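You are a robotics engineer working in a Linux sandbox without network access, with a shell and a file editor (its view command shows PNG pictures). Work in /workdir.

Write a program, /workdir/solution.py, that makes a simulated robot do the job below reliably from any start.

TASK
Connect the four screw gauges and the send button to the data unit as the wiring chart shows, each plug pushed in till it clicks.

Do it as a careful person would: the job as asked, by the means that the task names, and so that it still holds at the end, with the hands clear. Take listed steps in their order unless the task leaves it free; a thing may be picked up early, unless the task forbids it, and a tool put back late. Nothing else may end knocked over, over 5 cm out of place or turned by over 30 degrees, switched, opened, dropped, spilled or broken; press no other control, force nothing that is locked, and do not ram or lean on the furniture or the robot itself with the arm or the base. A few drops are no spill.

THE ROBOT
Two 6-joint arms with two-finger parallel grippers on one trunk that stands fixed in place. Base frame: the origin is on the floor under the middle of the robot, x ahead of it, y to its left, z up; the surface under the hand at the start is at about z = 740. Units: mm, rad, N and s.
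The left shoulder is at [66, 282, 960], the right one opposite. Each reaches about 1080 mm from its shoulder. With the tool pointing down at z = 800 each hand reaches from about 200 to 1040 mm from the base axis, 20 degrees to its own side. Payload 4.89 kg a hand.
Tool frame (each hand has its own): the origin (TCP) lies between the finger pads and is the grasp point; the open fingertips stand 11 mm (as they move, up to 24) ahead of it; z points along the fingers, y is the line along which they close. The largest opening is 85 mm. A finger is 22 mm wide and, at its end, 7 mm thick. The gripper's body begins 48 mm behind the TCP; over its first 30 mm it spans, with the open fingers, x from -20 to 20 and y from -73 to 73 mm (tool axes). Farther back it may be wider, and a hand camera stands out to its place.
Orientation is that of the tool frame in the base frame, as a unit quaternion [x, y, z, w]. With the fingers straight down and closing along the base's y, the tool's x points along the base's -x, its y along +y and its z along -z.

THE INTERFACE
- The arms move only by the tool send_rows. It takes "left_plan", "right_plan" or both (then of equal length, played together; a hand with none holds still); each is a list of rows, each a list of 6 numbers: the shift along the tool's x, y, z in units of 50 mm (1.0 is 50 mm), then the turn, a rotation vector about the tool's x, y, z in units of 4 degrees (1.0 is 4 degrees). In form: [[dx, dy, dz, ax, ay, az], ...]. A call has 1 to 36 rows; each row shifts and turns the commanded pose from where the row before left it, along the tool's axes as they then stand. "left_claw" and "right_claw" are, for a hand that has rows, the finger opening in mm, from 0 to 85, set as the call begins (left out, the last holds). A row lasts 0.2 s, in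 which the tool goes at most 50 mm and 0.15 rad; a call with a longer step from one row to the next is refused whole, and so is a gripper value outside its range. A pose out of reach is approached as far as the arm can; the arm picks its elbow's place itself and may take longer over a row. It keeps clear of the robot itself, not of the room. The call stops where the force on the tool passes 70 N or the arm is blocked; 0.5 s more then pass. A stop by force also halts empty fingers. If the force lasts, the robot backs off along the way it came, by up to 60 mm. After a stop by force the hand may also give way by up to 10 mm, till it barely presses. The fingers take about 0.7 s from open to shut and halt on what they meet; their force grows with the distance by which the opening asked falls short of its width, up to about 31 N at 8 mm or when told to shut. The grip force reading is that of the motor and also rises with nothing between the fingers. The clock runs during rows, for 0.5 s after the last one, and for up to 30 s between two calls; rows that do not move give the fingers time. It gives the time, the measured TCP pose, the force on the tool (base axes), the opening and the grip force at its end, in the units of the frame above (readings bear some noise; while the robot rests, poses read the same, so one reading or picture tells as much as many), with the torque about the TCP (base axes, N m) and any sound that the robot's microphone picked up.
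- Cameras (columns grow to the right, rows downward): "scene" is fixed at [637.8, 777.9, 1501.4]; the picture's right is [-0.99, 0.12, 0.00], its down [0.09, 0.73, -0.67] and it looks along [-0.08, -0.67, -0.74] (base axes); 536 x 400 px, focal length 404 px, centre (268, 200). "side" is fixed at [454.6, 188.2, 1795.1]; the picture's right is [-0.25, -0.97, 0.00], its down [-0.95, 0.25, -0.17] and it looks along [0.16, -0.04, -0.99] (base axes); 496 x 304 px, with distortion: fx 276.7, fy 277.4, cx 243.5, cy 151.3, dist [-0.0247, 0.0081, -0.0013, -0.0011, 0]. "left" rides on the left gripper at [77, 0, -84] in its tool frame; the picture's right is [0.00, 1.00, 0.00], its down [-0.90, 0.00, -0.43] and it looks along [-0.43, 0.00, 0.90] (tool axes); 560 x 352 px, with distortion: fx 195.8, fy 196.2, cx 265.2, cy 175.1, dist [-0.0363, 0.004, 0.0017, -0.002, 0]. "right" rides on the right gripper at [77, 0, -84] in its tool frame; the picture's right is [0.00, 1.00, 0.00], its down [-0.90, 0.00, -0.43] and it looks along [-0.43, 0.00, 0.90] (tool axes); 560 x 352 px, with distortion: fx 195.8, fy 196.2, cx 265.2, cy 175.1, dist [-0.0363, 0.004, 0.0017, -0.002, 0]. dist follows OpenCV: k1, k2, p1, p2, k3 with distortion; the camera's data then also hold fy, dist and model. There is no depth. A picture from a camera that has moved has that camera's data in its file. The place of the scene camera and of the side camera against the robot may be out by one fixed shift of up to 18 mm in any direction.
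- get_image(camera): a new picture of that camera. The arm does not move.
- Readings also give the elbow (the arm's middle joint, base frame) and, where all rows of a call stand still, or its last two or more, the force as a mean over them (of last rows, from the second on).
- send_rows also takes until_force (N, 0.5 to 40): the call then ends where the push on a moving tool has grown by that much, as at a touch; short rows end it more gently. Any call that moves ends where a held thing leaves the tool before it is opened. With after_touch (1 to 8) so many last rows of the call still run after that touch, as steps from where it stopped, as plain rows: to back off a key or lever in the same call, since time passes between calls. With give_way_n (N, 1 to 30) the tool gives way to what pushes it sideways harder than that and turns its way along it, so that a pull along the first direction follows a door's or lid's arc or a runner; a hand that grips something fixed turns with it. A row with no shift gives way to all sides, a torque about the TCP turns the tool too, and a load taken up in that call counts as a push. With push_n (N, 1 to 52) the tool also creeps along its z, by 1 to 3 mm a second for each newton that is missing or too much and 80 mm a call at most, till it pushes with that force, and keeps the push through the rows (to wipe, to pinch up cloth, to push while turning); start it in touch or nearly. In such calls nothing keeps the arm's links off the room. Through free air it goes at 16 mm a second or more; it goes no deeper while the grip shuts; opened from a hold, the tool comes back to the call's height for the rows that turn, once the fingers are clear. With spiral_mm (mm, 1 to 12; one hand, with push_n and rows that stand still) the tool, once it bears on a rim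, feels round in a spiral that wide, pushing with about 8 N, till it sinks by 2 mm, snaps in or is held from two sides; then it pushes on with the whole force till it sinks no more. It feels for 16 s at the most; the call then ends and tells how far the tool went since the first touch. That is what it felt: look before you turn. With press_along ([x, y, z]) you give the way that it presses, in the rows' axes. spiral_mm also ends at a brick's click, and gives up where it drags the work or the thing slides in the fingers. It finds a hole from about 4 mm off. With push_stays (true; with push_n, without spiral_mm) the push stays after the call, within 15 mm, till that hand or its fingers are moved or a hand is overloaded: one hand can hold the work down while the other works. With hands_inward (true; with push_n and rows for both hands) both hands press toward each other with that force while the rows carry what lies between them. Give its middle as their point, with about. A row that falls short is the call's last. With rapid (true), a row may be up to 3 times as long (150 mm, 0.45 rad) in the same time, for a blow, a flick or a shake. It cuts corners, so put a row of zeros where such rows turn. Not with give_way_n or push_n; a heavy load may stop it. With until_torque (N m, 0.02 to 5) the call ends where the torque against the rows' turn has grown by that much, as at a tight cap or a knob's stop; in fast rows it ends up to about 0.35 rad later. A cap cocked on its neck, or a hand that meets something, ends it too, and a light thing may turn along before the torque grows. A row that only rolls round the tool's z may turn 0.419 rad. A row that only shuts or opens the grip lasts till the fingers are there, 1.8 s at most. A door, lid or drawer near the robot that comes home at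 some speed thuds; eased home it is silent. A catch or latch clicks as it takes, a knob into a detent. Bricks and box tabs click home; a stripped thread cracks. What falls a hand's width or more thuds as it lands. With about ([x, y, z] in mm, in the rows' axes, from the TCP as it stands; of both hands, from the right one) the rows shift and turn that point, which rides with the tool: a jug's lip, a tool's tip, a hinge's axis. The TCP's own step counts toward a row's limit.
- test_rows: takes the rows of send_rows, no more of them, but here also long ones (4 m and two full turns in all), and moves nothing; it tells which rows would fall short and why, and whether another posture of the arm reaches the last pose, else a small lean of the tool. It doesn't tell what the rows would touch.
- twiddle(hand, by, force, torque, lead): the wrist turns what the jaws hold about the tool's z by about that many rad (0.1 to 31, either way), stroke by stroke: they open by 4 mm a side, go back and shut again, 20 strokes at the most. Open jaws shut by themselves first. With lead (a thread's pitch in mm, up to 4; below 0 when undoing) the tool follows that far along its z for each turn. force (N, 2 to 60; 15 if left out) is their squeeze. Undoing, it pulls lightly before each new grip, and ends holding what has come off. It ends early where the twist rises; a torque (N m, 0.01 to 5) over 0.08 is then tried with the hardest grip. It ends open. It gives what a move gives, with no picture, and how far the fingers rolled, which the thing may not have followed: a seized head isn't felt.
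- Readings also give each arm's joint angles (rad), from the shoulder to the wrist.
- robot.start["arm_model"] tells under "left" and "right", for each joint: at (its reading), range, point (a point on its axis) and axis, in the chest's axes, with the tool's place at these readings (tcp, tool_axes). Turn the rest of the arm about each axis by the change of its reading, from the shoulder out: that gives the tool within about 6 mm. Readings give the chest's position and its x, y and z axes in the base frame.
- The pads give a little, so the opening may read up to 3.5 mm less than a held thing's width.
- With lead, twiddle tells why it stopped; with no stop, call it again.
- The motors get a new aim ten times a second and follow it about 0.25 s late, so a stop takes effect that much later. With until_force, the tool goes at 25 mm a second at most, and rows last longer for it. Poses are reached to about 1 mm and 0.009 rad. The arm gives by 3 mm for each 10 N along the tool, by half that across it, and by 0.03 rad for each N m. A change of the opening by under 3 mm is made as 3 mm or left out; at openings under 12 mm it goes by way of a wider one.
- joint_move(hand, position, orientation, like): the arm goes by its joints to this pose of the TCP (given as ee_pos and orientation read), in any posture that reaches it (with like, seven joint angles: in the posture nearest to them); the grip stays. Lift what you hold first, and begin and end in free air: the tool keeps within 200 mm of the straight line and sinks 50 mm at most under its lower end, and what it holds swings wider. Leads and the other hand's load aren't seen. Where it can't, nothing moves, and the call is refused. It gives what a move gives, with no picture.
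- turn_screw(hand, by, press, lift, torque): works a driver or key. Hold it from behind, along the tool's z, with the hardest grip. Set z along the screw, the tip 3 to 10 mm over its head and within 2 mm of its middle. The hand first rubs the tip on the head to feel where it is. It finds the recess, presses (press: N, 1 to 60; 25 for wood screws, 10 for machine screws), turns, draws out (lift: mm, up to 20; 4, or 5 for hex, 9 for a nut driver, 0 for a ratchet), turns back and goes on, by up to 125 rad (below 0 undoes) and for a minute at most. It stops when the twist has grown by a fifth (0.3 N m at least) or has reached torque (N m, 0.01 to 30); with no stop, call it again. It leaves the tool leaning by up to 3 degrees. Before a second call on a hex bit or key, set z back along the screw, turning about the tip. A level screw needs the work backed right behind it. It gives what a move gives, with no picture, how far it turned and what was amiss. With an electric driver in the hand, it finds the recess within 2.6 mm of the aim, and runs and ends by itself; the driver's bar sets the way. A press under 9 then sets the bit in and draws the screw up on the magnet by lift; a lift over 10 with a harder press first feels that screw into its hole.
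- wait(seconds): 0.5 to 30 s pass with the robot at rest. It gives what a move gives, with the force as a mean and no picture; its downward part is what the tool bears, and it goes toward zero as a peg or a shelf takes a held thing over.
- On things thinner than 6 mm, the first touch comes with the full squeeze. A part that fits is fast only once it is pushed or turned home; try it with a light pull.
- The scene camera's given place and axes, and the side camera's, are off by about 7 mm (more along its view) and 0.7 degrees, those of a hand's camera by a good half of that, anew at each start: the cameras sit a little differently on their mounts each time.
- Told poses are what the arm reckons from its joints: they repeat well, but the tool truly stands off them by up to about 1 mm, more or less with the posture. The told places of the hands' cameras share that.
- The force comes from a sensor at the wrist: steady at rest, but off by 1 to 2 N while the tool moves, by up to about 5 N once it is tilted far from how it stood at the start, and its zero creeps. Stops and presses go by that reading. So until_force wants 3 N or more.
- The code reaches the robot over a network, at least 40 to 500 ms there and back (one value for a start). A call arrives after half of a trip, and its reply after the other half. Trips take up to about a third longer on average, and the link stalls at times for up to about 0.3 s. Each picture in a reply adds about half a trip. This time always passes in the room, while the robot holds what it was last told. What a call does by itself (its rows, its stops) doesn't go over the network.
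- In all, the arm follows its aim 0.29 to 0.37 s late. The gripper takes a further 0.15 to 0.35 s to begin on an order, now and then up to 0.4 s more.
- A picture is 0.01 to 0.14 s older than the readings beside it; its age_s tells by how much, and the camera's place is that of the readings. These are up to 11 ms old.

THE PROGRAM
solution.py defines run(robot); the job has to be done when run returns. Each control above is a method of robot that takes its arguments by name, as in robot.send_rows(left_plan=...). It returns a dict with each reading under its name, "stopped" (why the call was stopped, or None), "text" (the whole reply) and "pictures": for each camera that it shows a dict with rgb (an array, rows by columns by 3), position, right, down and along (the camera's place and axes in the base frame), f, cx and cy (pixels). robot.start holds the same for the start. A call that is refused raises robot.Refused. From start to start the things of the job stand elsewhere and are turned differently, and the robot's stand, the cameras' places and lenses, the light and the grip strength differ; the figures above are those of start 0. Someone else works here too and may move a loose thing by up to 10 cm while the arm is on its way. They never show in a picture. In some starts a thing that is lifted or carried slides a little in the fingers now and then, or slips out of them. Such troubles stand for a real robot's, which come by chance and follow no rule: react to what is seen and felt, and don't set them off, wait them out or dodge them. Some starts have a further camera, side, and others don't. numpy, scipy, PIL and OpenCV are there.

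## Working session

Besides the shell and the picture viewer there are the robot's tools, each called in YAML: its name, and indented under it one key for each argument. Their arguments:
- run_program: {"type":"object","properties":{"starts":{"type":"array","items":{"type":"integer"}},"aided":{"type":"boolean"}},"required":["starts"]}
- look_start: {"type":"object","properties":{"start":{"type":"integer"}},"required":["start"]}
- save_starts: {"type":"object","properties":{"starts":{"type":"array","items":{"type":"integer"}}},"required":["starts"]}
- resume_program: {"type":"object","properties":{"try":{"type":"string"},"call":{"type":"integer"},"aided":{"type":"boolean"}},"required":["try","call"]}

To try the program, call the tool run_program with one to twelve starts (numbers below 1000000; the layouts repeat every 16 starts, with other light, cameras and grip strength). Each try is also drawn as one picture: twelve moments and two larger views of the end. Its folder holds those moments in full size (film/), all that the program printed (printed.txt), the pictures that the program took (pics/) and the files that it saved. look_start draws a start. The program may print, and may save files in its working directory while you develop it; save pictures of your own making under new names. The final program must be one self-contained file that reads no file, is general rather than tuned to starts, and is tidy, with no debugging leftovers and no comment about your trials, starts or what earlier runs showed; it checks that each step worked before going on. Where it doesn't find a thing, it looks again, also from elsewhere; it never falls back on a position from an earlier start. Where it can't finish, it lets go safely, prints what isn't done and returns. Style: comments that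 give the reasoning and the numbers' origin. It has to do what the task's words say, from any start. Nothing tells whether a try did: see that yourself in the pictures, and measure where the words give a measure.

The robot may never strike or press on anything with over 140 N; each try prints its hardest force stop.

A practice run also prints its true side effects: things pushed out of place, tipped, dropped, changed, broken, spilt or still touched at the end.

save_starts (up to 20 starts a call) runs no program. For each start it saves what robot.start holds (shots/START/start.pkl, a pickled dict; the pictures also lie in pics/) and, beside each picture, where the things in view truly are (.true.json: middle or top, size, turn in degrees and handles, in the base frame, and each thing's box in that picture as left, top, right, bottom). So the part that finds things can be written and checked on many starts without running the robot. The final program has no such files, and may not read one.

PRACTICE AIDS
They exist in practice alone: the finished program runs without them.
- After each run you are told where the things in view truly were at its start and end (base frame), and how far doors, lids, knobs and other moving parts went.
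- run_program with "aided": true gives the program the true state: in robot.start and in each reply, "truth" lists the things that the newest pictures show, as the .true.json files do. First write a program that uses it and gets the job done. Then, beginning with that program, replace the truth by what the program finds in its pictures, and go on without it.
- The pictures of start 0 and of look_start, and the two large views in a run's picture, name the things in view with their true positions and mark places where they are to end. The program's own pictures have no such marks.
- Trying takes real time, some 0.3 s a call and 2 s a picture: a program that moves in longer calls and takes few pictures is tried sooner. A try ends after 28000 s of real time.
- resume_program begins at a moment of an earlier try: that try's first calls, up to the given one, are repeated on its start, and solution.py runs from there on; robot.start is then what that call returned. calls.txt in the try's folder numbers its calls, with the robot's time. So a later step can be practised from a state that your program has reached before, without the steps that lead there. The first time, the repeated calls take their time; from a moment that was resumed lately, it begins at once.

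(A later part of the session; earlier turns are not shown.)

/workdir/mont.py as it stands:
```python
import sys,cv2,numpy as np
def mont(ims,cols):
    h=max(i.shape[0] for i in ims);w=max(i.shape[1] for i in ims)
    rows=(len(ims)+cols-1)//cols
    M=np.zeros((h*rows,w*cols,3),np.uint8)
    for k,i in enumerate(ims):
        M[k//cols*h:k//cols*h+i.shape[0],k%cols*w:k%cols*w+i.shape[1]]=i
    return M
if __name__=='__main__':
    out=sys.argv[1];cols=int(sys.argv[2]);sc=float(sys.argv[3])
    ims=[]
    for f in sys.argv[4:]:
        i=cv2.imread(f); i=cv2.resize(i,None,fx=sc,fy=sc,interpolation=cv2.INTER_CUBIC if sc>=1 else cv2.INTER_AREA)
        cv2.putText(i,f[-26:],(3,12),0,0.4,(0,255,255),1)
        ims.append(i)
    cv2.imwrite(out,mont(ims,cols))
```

View /workdir/v/b.png

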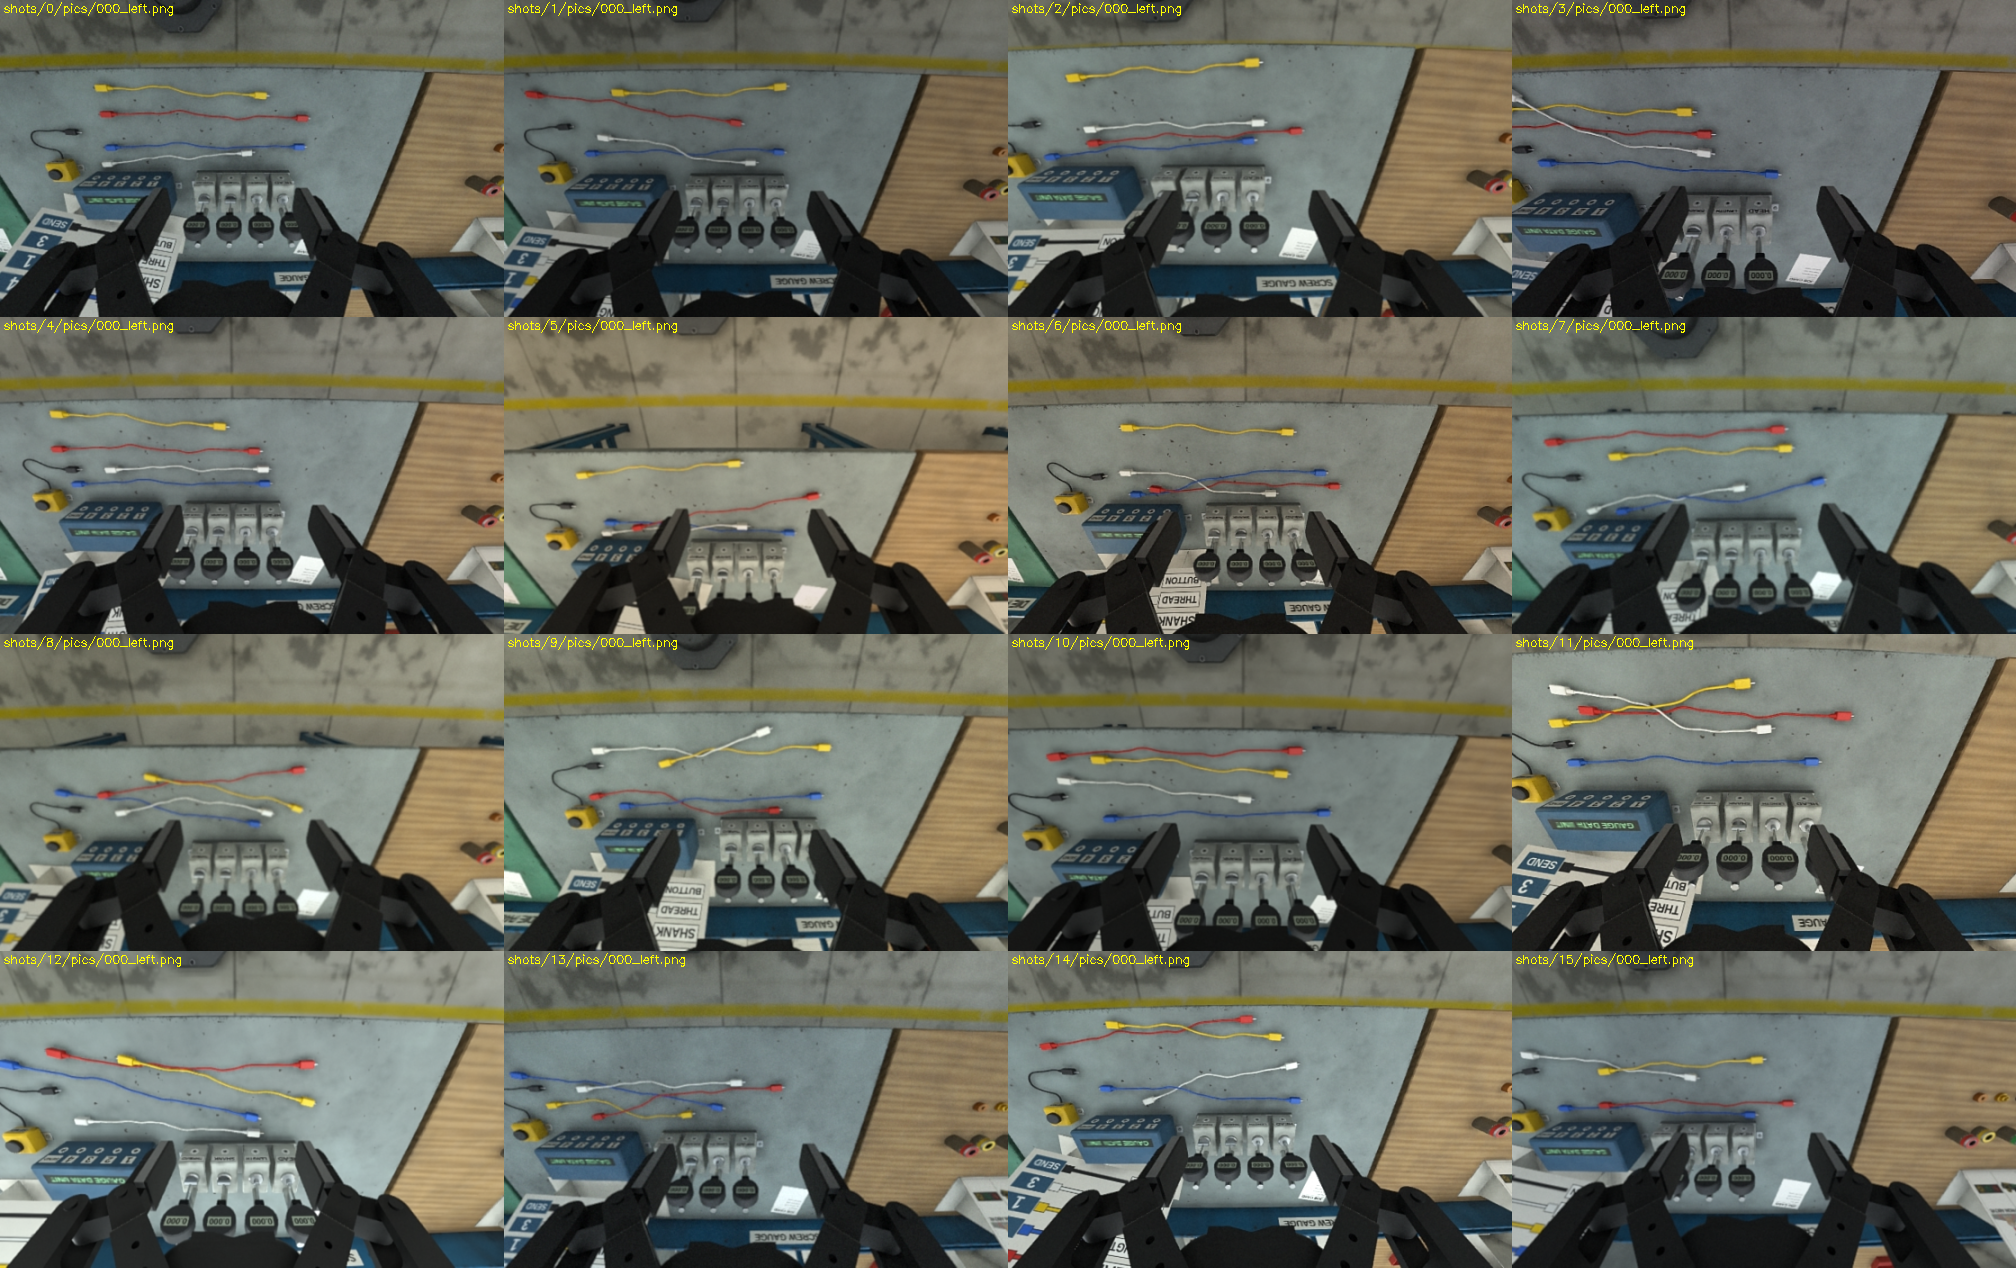

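```bash
cd /workdir; cat > lib0.py <<'E'
import numpy as np, cv2, pickle
from scipy.spatial.transform import Rotation as Rot
np.set_printoptions(precision=2,suppress=True,linewidth=200)
DOWN=np.diag([-1.,1,-1])
def tool(yaw=0,pitch=0):
    # pitch>0: fingers point forward
    return Rot.from_euler('z',yaw,degrees=True).as_matrix()@Rot.from_euler('y',-pitch,degrees=True).as_matrix()@DOWN
class Bot:
    def __init__(s,robot): s.r=robot; s.last=robot.start; s.n=0
    def pose(s,h): return np.array(s.last[h+'_ee_pos']),Rot.from_quat(s.last[h+'_orientation']).as_matrix()
    def rows(s,h,p,R,step=40,ang=0.13):
        p0,R0=s.pose(h); rv=Rot.from_matrix(R0.T@R).as_rotvec()
        n=max(1,int(np.ceil(max(np.linalg.norm(p-p0)/step,np.linalg.norm(rv)/ang))))
        out=[];Rc=R0
        for i in range(n):
            out.append(list(Rc.T@(p-p0)/n/50)+list(np.degrees(rv)/n/4)); Rc=Rc@Rot.from_rotvec(rv/n).as_matrix()
        return out
    def move(s,h,p,R,claw=None,step=40,**kw):
        p=np.array(p,float)
        a={h+'_plan':s.rows(h,p,R,step)}
        if claw is not None:a[h+'_claw']=claw
        s.last=s.r.send_rows(**a,**kw)
        q,Q=s.pose(h)
        print(h,'->',p,'err',q-p,np.degrees(Rot.from_matrix(Q@R.T).as_rotvec()),s.last['stopped'],'F',s.last[h+'_wrist_force'],'w',s.last[h+'_gripper_width'],'t',s.last['t'],list(s.last.get('pictures',{})))
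        return s.last
    def pic(s,c,name):
        r=s.r.get_image(camera=c); p=r['pictures'][c]
        pickle.dump(p,open(name+'.pkl','wb')); cv2.imwrite(name+'.png',p['rgb'][...,::-1]); return p
E
cat lib0.py > solution.py; cat >> solution.py <<'E'
def run(robot):
    b=Bot(robot)
    r=b.move('left',[600,305,1000],tool(0,30)); print(r['text']); print(r.keys())
    b.pic('left','l1')
    b.move('left',[640,280,800],tool(0,30)); b.pic('left','l2')
    b.move('left',[680,280,790],tool(0,0)); b.pic('left','l3')
    b.move('left',[670,333,790],tool(90,0)); b.pic('left','l4')
    b.move('left',[649,333,775],tool(0,0)); b.pic('left','l5')
    b.move('left',[560,400,1000],tool(0,0))
    b.move('right',[600,-60,950],tool(0,50)); b.pic('right','r1')
    b.move('right',[640,-20,800],tool(0,30)); b.pic('right','r2')
    b.move('right',[680,-20,790],tool(0,0)); b.pic('right','r3')
    b.move('right',[586,-147,780],tool(0,0)); b.pic('right','r4')
    b.move('right',[500,-23,780],tool(0,0)); b.pic('right','r5')
    print(robot.get_image(camera='scene')['text'])
E
```

```text
(no output)
```

run_program:
  starts: [0]
  aided: true

```text
start 0: the program ran to its end; ended at 25 s after 22 calls; force stops 1, the hardest at 92 N; side effects: none; picture: runs/002_start0/film.png
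truly, at the start (base frame, mm): red lead middle [544.0, 222.0, 743.0]; red plug middle [550.0, 476.0, 748.0], turned -92.0 degrees; red plug middle [539.0, -31.0, 748.0], turned -81.0 degrees; blue lead middle [632.0, 216.0, 743.0]; blue plug middle [631.0, 480.0, 748.0], turned -71.0 degrees; blue plug middle [633.0, -48.0, 748.0], turned -81.0 degrees; yellow lead middle [484.0, 170.0, 743.0]; yellow plug middle [494.0, 364.0, 748.0], turned -111.0 degrees; yellow plug middle [474.0, -23.0, 748.0], turned -40.0 degrees; white lead middle [667.0, 130.0, 743.0]; white plug middle [649.0, 333.0, 748.0], turned -74.0 degrees; white plug middle [684.0, -73.0, 748.0], turned -78.0 degrees; black lead middle [611.0, -237.0, 743.0]; black plug middle [586.0, -147.0, 748.0], turned 62.0 degrees; wiring chart middle [940.0, -89.0, 908.0], turned -105.0 degrees
truly, at the end (base frame, mm): red lead middle [544.0, 222.0, 743.0]; red plug middle [550.0, 476.0, 748.0], turned -92.0 degrees; red plug middle [539.0, -31.0, 748.0], turned -81.0 degrees; blue lead middle [632.0, 216.0, 743.0]; blue plug middle [631.0, 480.0, 748.0], turned -71.0 degrees; blue plug middle [633.0, -48.0, 748.0], turned -81.0 degrees; yellow lead middle [484.0, 170.0, 743.0]; yellow plug middle [494.0, 364.0, 748.0], turned -111.0 degrees; yellow plug middle [474.0, -23.0, 748.0], turned -40.0 degrees; white lead middle [667.0, 130.0, 743.0]; white plug middle [649.0, 333.0, 748.0], turned -74.0 degrees; white plug middle [684.0, -73.0, 748.0], turned -78.0 degrees; black lead middle [611.0, -237.0, 743.0]; black plug middle [586.0, -147.0, 748.0], turned 62.0 degrees; wiring chart middle [940.0, -89.0, 908.0], turned -105.0 degrees
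[0.7, -0.8, 0.5] w 85.2 t 1.8 []
t: 1.8
left_ee_pos: [600.0, 305.0, 1000.2]
left_orientation: [0.0, 0.967, 0.0, 0.256]
left_wrist_force: [0.7, -0.8, 0.5]
left_torque: [0.1, 0.14, 0.1]
left_gripper_width: 85.2
left_gripper_force: 0.0
left_joint angles: [-0.045, 0.014, 0.0, 2.164, 2.697, 1.548, -0.038]
left_elbow: [66.0, 413.0, 1385.0]
right_ee_pos: [546.9, -120.7, 1075.1]
right_orientation: [0.0, 1.0, 0.0, 0.001]
right_wrist_force: [0.1, -0.1, -0.1]
right_torque: [0.02, 0.02, 0.0]
right_gripper_width: 85.2
right_gripper_force: 0.0
right_joint angles: [0.314, 0.162, 0.0, 1.569, 1.731, 1.571, 0.314]
right_elbow: [123.0, -392.1, 1379.1]
left joints allow a turn about the tool's z of: [2.967, -2.967]
chest position: [-0.1, -0.1, 960.0]
chest axes: [[1.0, 0.0, 0.0001], [0.0, 1.0, 0.0], [-0.0001, 0.0, 1.0]]
dict_keys(['stopped', 'text', 't', 'left_ee_pos', 'left_orientation', 'left_wrist_force', 'left_torque', 'left_gripper_width', 'left_gripper_force', 'left_joint angles', 'left_elbow', 'right_ee_pos', 'right_orientation', 'right_wrist_force', 'right_torque', 'right_gripper_width', 'right_gripper_force', 'right_joint angles', 'right_elbow', "left joints allow a turn about the tool's z of", 'chest position', 'chest axes', 'truth', 'pictures'])
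left -> [640. 280. 800.] err [ 2.  -0.1  0. ] [-0.03 -0.13  0.11] None F [0.4, -0.3, 0.9] w 85.2 t 4.0 []
left -> [680. 280. 790.] err [-0.6 -0.4  0. ] [-0.23 -0.23  0.  ] None F [-0.3, -0.8, 0.1] w 85.2 t 6.1 []
left -> [670. 333. 790.] err [ -6.3 -39.8   2.2] [  2.32  -1.82 -40.91] stopped in row 10 (left hand): the force on the tool passed its limit at 92 N (the readings are from after the stop); the commanded pose is now the measured one F [-4.9, -1.0, 2.9] w 85.2 t 9.0 []
left -> [649. 333. 775.] err [-1.1 -2.  -0.9] [-0.92  0.8   2.06] None F [-0.6, -0.2, 0.5] w 85.2 t 11.5 []
left -> [ 560.  400. 1000.] err [-0.3 -0.1 -0.4] [-0.11  0.23  0.34] None F [-0.5, -0.4, 0.2] w 85.2 t 14.2 []
right -> [600. -60. 950.] err [0.  0.2 0.7] [ 0.26  0.1  -0.01] None F [-0.4, -1.1, -0.2] w 85.2 t 16.4 []
right -> [640. -20. 800.] err [ 0.1 -0.2 -1. ] [-0.33 -0.16 -0.09] None F [-0.7, -0.7, 0.2] w 85.2 t 18.5 []
right -> [680. -20. 790.] err [0.5 0.3 0.1] [0.   0.23 0.  ] None F [0.5, 0.0, 0.0] w 85.2 t 20.6 []
right -> [ 586. -147.  780.] err [-0.7 -0.6 -0.2] [ 0.34 -0.23  0.  ] None F [0.1, 0.0, 0.0] w 85.2 t 22.5 []
right -> [500. -23. 780.] err [ 0.4 -0.1 -0.9] [-0.11 -0.11  0.  ] None F [0.3, -0.1, -0.3] w 85.2 t 24.4 []
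taken
```

```bash
cd /workdir; ls runs/002_start0 runs/002_start0/*/; cat runs/002_start0/calls.txt | cut -c1-200; cd runs/002_start0; python3 ../../mont.py ../../v/a.png 2 1.8 l1.png l2.png l3.png l5.png;  python3 ../../mont.py ../../v/b.png 2 1.8 r1.png r2.png r3.png r4.png
```

```text
runs/002_start0:
calls.txt
film
film.png
l1.pkl
l1.png
l2.pkl
l2.png
l3.pkl
l3.png
l4.pkl
l4.png
l5.pkl
l5.png
pics
printed.txt
r1.pkl
r1.png
r2.pkl
r2.png
r3.pkl
r3.png
r4.pkl
r4.png
r5.pkl
r5.png
solution.py

runs/002_start0/film/:
00_0s.png
01_6s.png
02_6s.png
03_12s.png
04_12s.png
05_17s.png
06_17s.png
07_23s.png
08_23s.png
09_25s.png
10_25s.png
11_25s.png

runs/002_start0/pics/:
000_left.json
000_left.png
000_right.json
000_right.png
000_scene.json
000_scene.png
000_side.json
000_side.png
002_left.json
002_left.png
004_left.json
004_left.png
007_left.json
007_left.png
009_left.json
009_left.png
012_left.json
012_left.png
015_right.json
015_right.png
018_right.json
018_right.png
020_right.json
020_right.png
023_right.json
023_right.png
025_right.json
025_right.png
026_scene.json
026_scene.png
1 1.8 s send_rows
2 1.9 s get_image
3 4.0 s send_rows
4 4.2 s get_image
5 6.1 s send_rows
6 6.3 s get_image
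7 9.0 s send_rows
8 9.2 s get_image
9 11.5 s send_rows
10 11.7 s get_image
11 14.2 s send_rows
12 16.4 s send_rows
13 16.6 s get_image
14 18.5 s send_rows
15 18.7 s get_image
16 20.6 s send_rows
17 20.8 s get_image
18 22.5 s send_rows
19 22.7 s get_image
20 24.4 s send_rows
21 24.5 s get_image
22 24.8 s get_image
```

View /workdir/v/a.png

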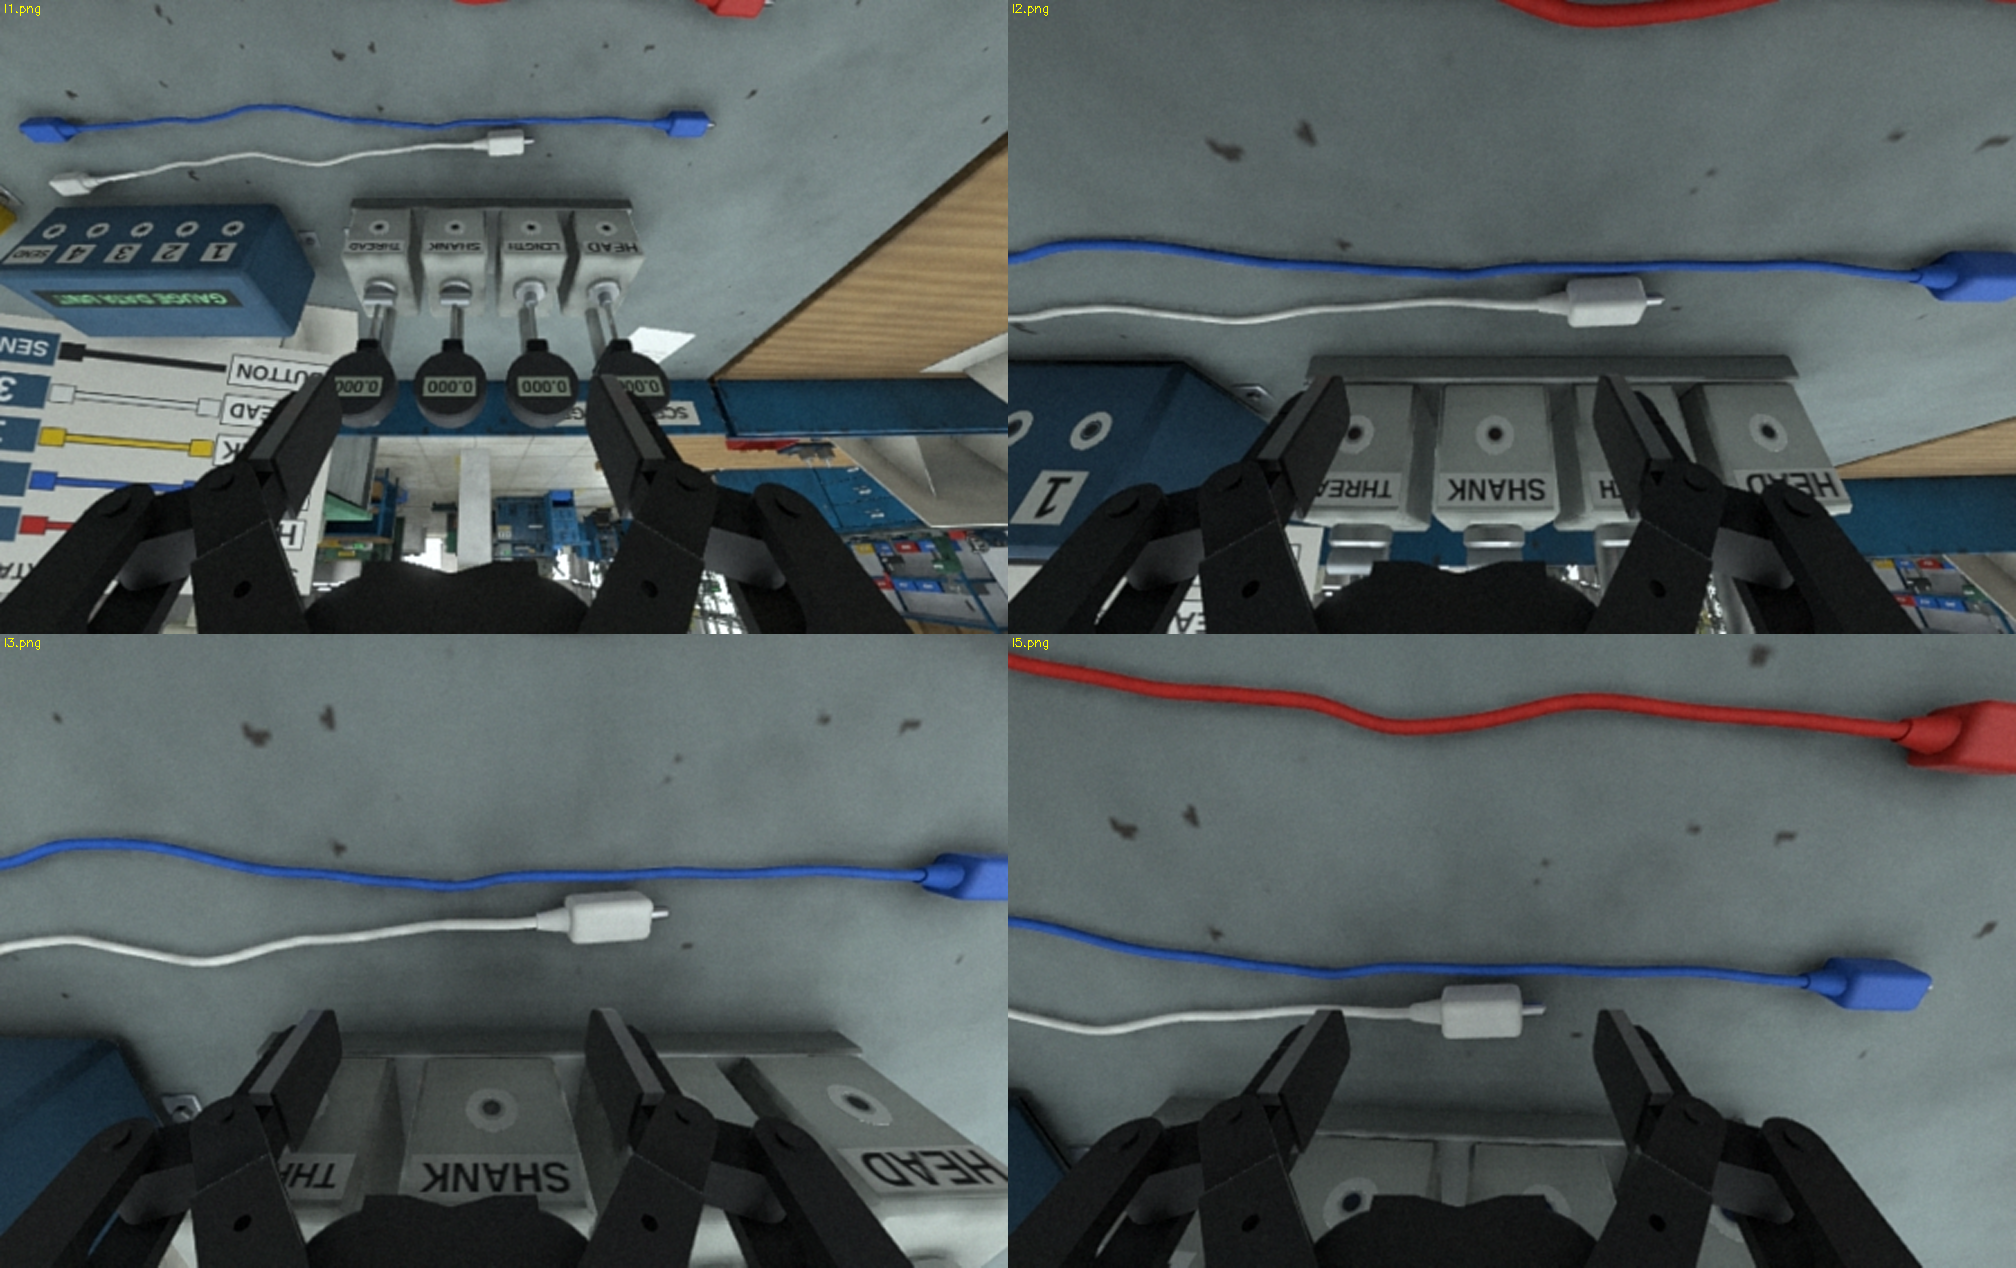

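View /workdir/v/b.png

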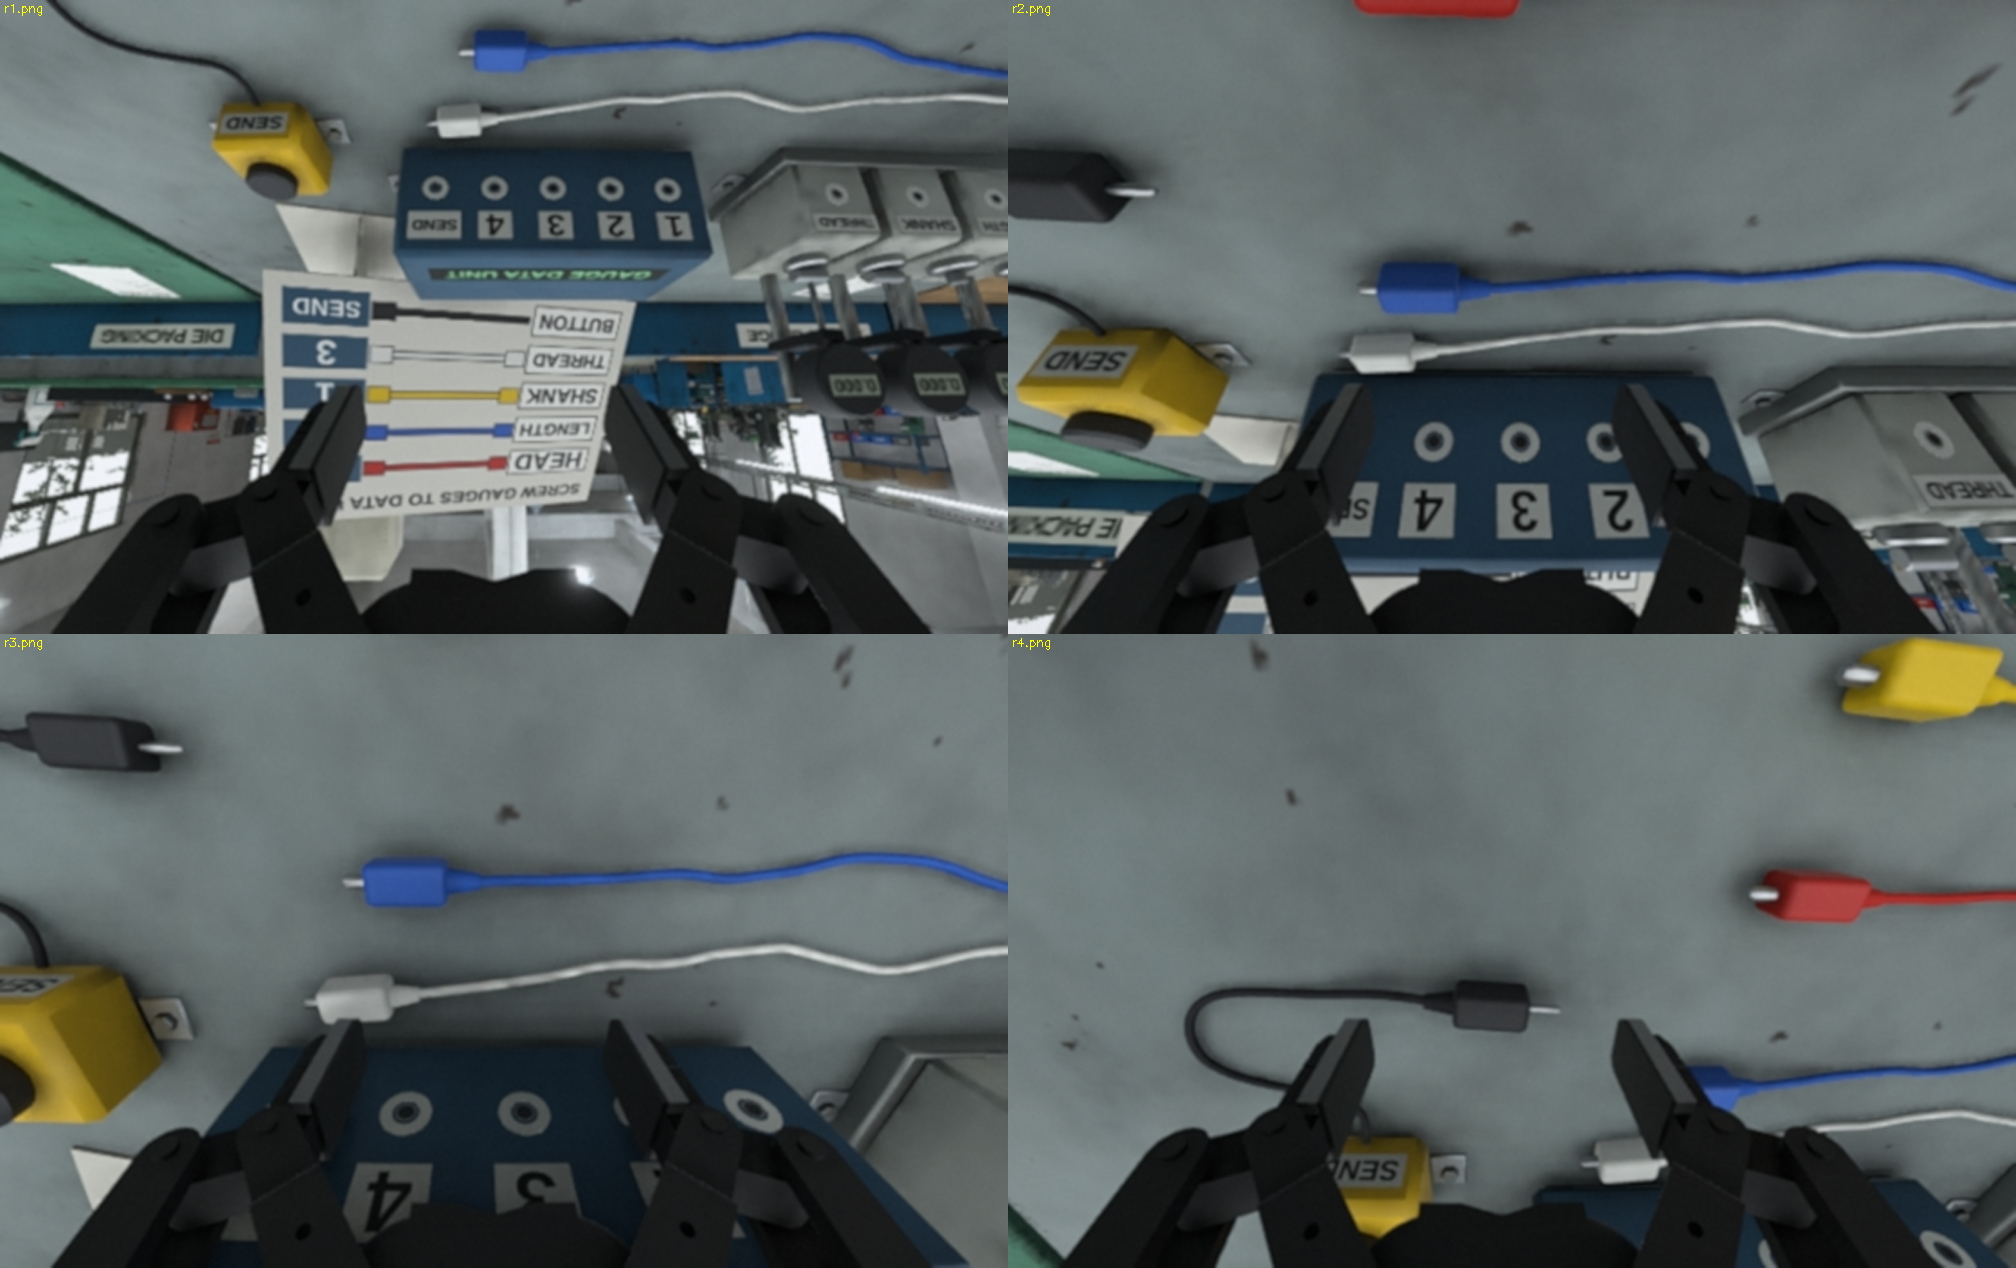

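View /workdir/runs/002_start0/film.png

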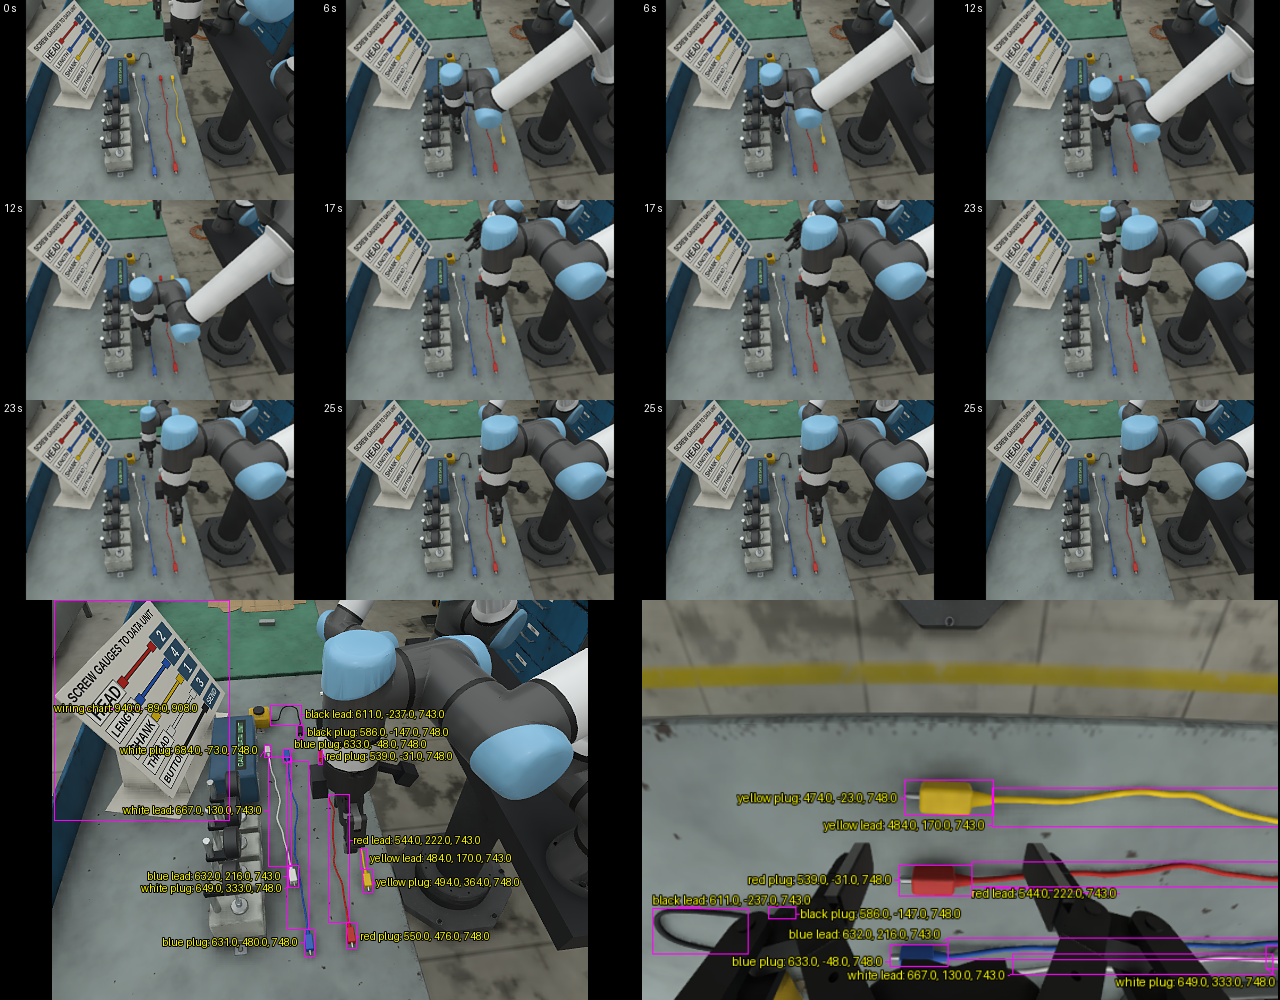

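```bash
cd /workdir; cat > geo.py <<'E'
import numpy as np, cv2, pickle
np.set_printoptions(precision=2,suppress=True,linewidth=200)
def K(p): return np.array([[p['f'],0,p['cx']],[0,p.get('fy',p['f']),p['cy']],[0,0,1.]])
def Rc(p): return np.array([p['right'],p['down'],p['along']]).T
def ray(p,uv):
    n=cv2.undistortPoints(np.array(uv,float).reshape(-1,1,2),K(p),np.array(p.get('dist',np.zeros(5)),float)).reshape(-1,2)
    d=np.c_[n,np.ones(len(n))]@Rc(p).T
    return d/np.linalg.norm(d,axis=1)[:,None]
def tri(obs):
    A=np.zeros((3,3));b=np.zeros(3)
    for p,uv in obs:
        d=ray(p,uv)[0];M=np.eye(3)-np.outer(d,d);A+=M;b+=M@p['position']
    x=np.linalg.solve(A,b)
    return x,[round(float(np.linalg.norm(np.cross(x-p['position'],ray(p,uv)[0]))),1) for p,uv in obs]
def plane(p,uv,ax,val):
    d=ray(p,uv); return p['position']+d*((val-p['position'][ax])/d[:,ax])[:,None]
E
python3 - <<'E'
from geo import *
P={n:pickle.load(open(f'runs/002_start0/{n}.pkl','rb')) for n in 'l1 l2 l3 l4 l5 r1 r2 r3 r4 r5'.split()}
def u(x,y): return ((x%1008+.5)/1.8-.5,(y%634+.5)/1.8-.5)
def T(name,*o): print(name,*tri([(P[n],u(x,y)) for n,x,y in o]))
T('shank',('l1',455,227),('l2',1495,433),('l3',492,1108))
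T('head',('l1',605,228),('l2',1768,431),('l3',860,1103))
T('thread',('l1',379,227),('l2',1355,433))
T('u1 L',('l1',233,228),('l2',1091,430))
T('u1',('r1',667,190),('r3',753,1110))
T('u3',('r1',552,188),('r2',1520,441),('r3',524,1113))
T('u4',('r1',494,188),('r2',1433,441),('r3',406,1113))
T('unit bottom right',('r1',692,153),('r2',1712,378),('r3',751,1049))
print('label3',plane(P['r1'],[u(538,212),u(574,240),u(556,259),u(435,188),u(407,211),u(461,238),u(396,257),u(710,255)],0,718))
print('shank',plane(P['l2'],[u(1495,433),u(1448,473),u(1555,506),u(1495,528),u(1446,386),u(1548,386),u(1475,433),u(1515,433)],0,721))
S=pickle.load(open('shots/0/start.pkl','rb'))['pictures']
print('dial',tri([(P['l1'],u(449,386)),(S['left'],((457+.5)/1.8-.5,(1168-720+.5)/1.8-.5))]))
print('dial',tri([(P['l1'],u(449,386)),(P['r1'],u(938,384))]))
print('dial top',tri([(S['scene'],(322/1.8,382/1.8)),(S['side'],((1357-1008)/1.8,210/1.8))]))
print('white',plane(P['l5'],[u(1443,985),u(1522,985),u(1443,1036),u(1522,1036)],2,756))
print('white',plane(P['l5'],[u(1410,1012),u(1546,1010),u(1535,1005),u(1535,1016),u(1380,1007),u(1380,1020)],2,748))
print('black',plane(P['r4'],[u(1455,982),u(1528,982),u(1455,1031),u(1528,1031)],2,756))
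print('black',plane(P['r4'],[u(1424,1001),u(1560,1011),u(1545,1007),u(1545,1014)],2,748))
E
cd runs/002_start0; python3 ../../mont.py ../../v/a.png 2 1.8 l4.png r5.png film/01_6s.png film/03_12s.png
```

```text
shank [710.88 283.82 783.75] [0.9, 0.5, 0.5]
head [708.74 422.44 784.97] [1.5, 0.9, 0.8]
thread [711.41 213.34 783.94] [0.5, 0.5]
u1 L [710.7   75.91 784.66] [0.0, 0.0]
u1 [709.4   80.86 788.97] [1.9, 1.9]
u3 [713.03  -3.35 785.77] [1.9, 0.3, 1.5]
u4 [713.03 -46.92 785.96] [1.9, 0.4, 1.7]
unit bottom right [715.68 110.27 749.71] [2.6, 0.5, 2.2]
label3 [[ 718.    -14.45  805.25]
 [ 718.     10.79  828.08]
 [ 718.     -3.37  843.09]
 [ 718.    -91.8   784.71]
 [ 718.   -112.07  804.35]
 [ 718.    -71.63  826.62]
 [ 718.   -118.05  841.43]
 [ 718.    110.7   839.23]]
shank [[721.   284.55 780.84]
 [721.   260.93 800.67]
 [721.   312.87 815.41]
 [721.   284.13 824.47]
 [721.   256.9  754.42]
 [721.   315.15 754.28]
 [721.   273.97 780.86]
 [721.   295.14 780.83]]
dial (array([732.61, 283.08, 931.08]), [0.3, 0.3])
dial (array([734.14, 283.  , 931.6 ]), [1.1, 1.1])
dial top (array([743.73, 276.98, 937.99]), [2.9, 2.9])
white [[633.72 314.63 756.  ]
 [632.42 341.52 756.  ]
 [655.32 314.37 756.  ]
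 [653.83 343.31 756.  ]]
white [[650.99 300.76 748.  ]
 [647.5  352.51 748.  ]
 [645.46 348.12 748.  ]
 [650.42 348.61 748.  ]
 [649.31 289.38 748.  ]
 [655.34 288.85 748.  ]]
black [[ 572.33 -158.64  756.  ]
 [ 572.33 -132.66  756.  ]
 [ 594.01 -159.41  756.  ]
 [ 594.06 -131.47  756.  ]]
black [[ 585.72 -171.89  748.  ]
 [ 590.53 -117.95  748.  ]
 [ 588.59 -124.12  748.  ]
 [ 591.96 -123.87  748.  ]]
```

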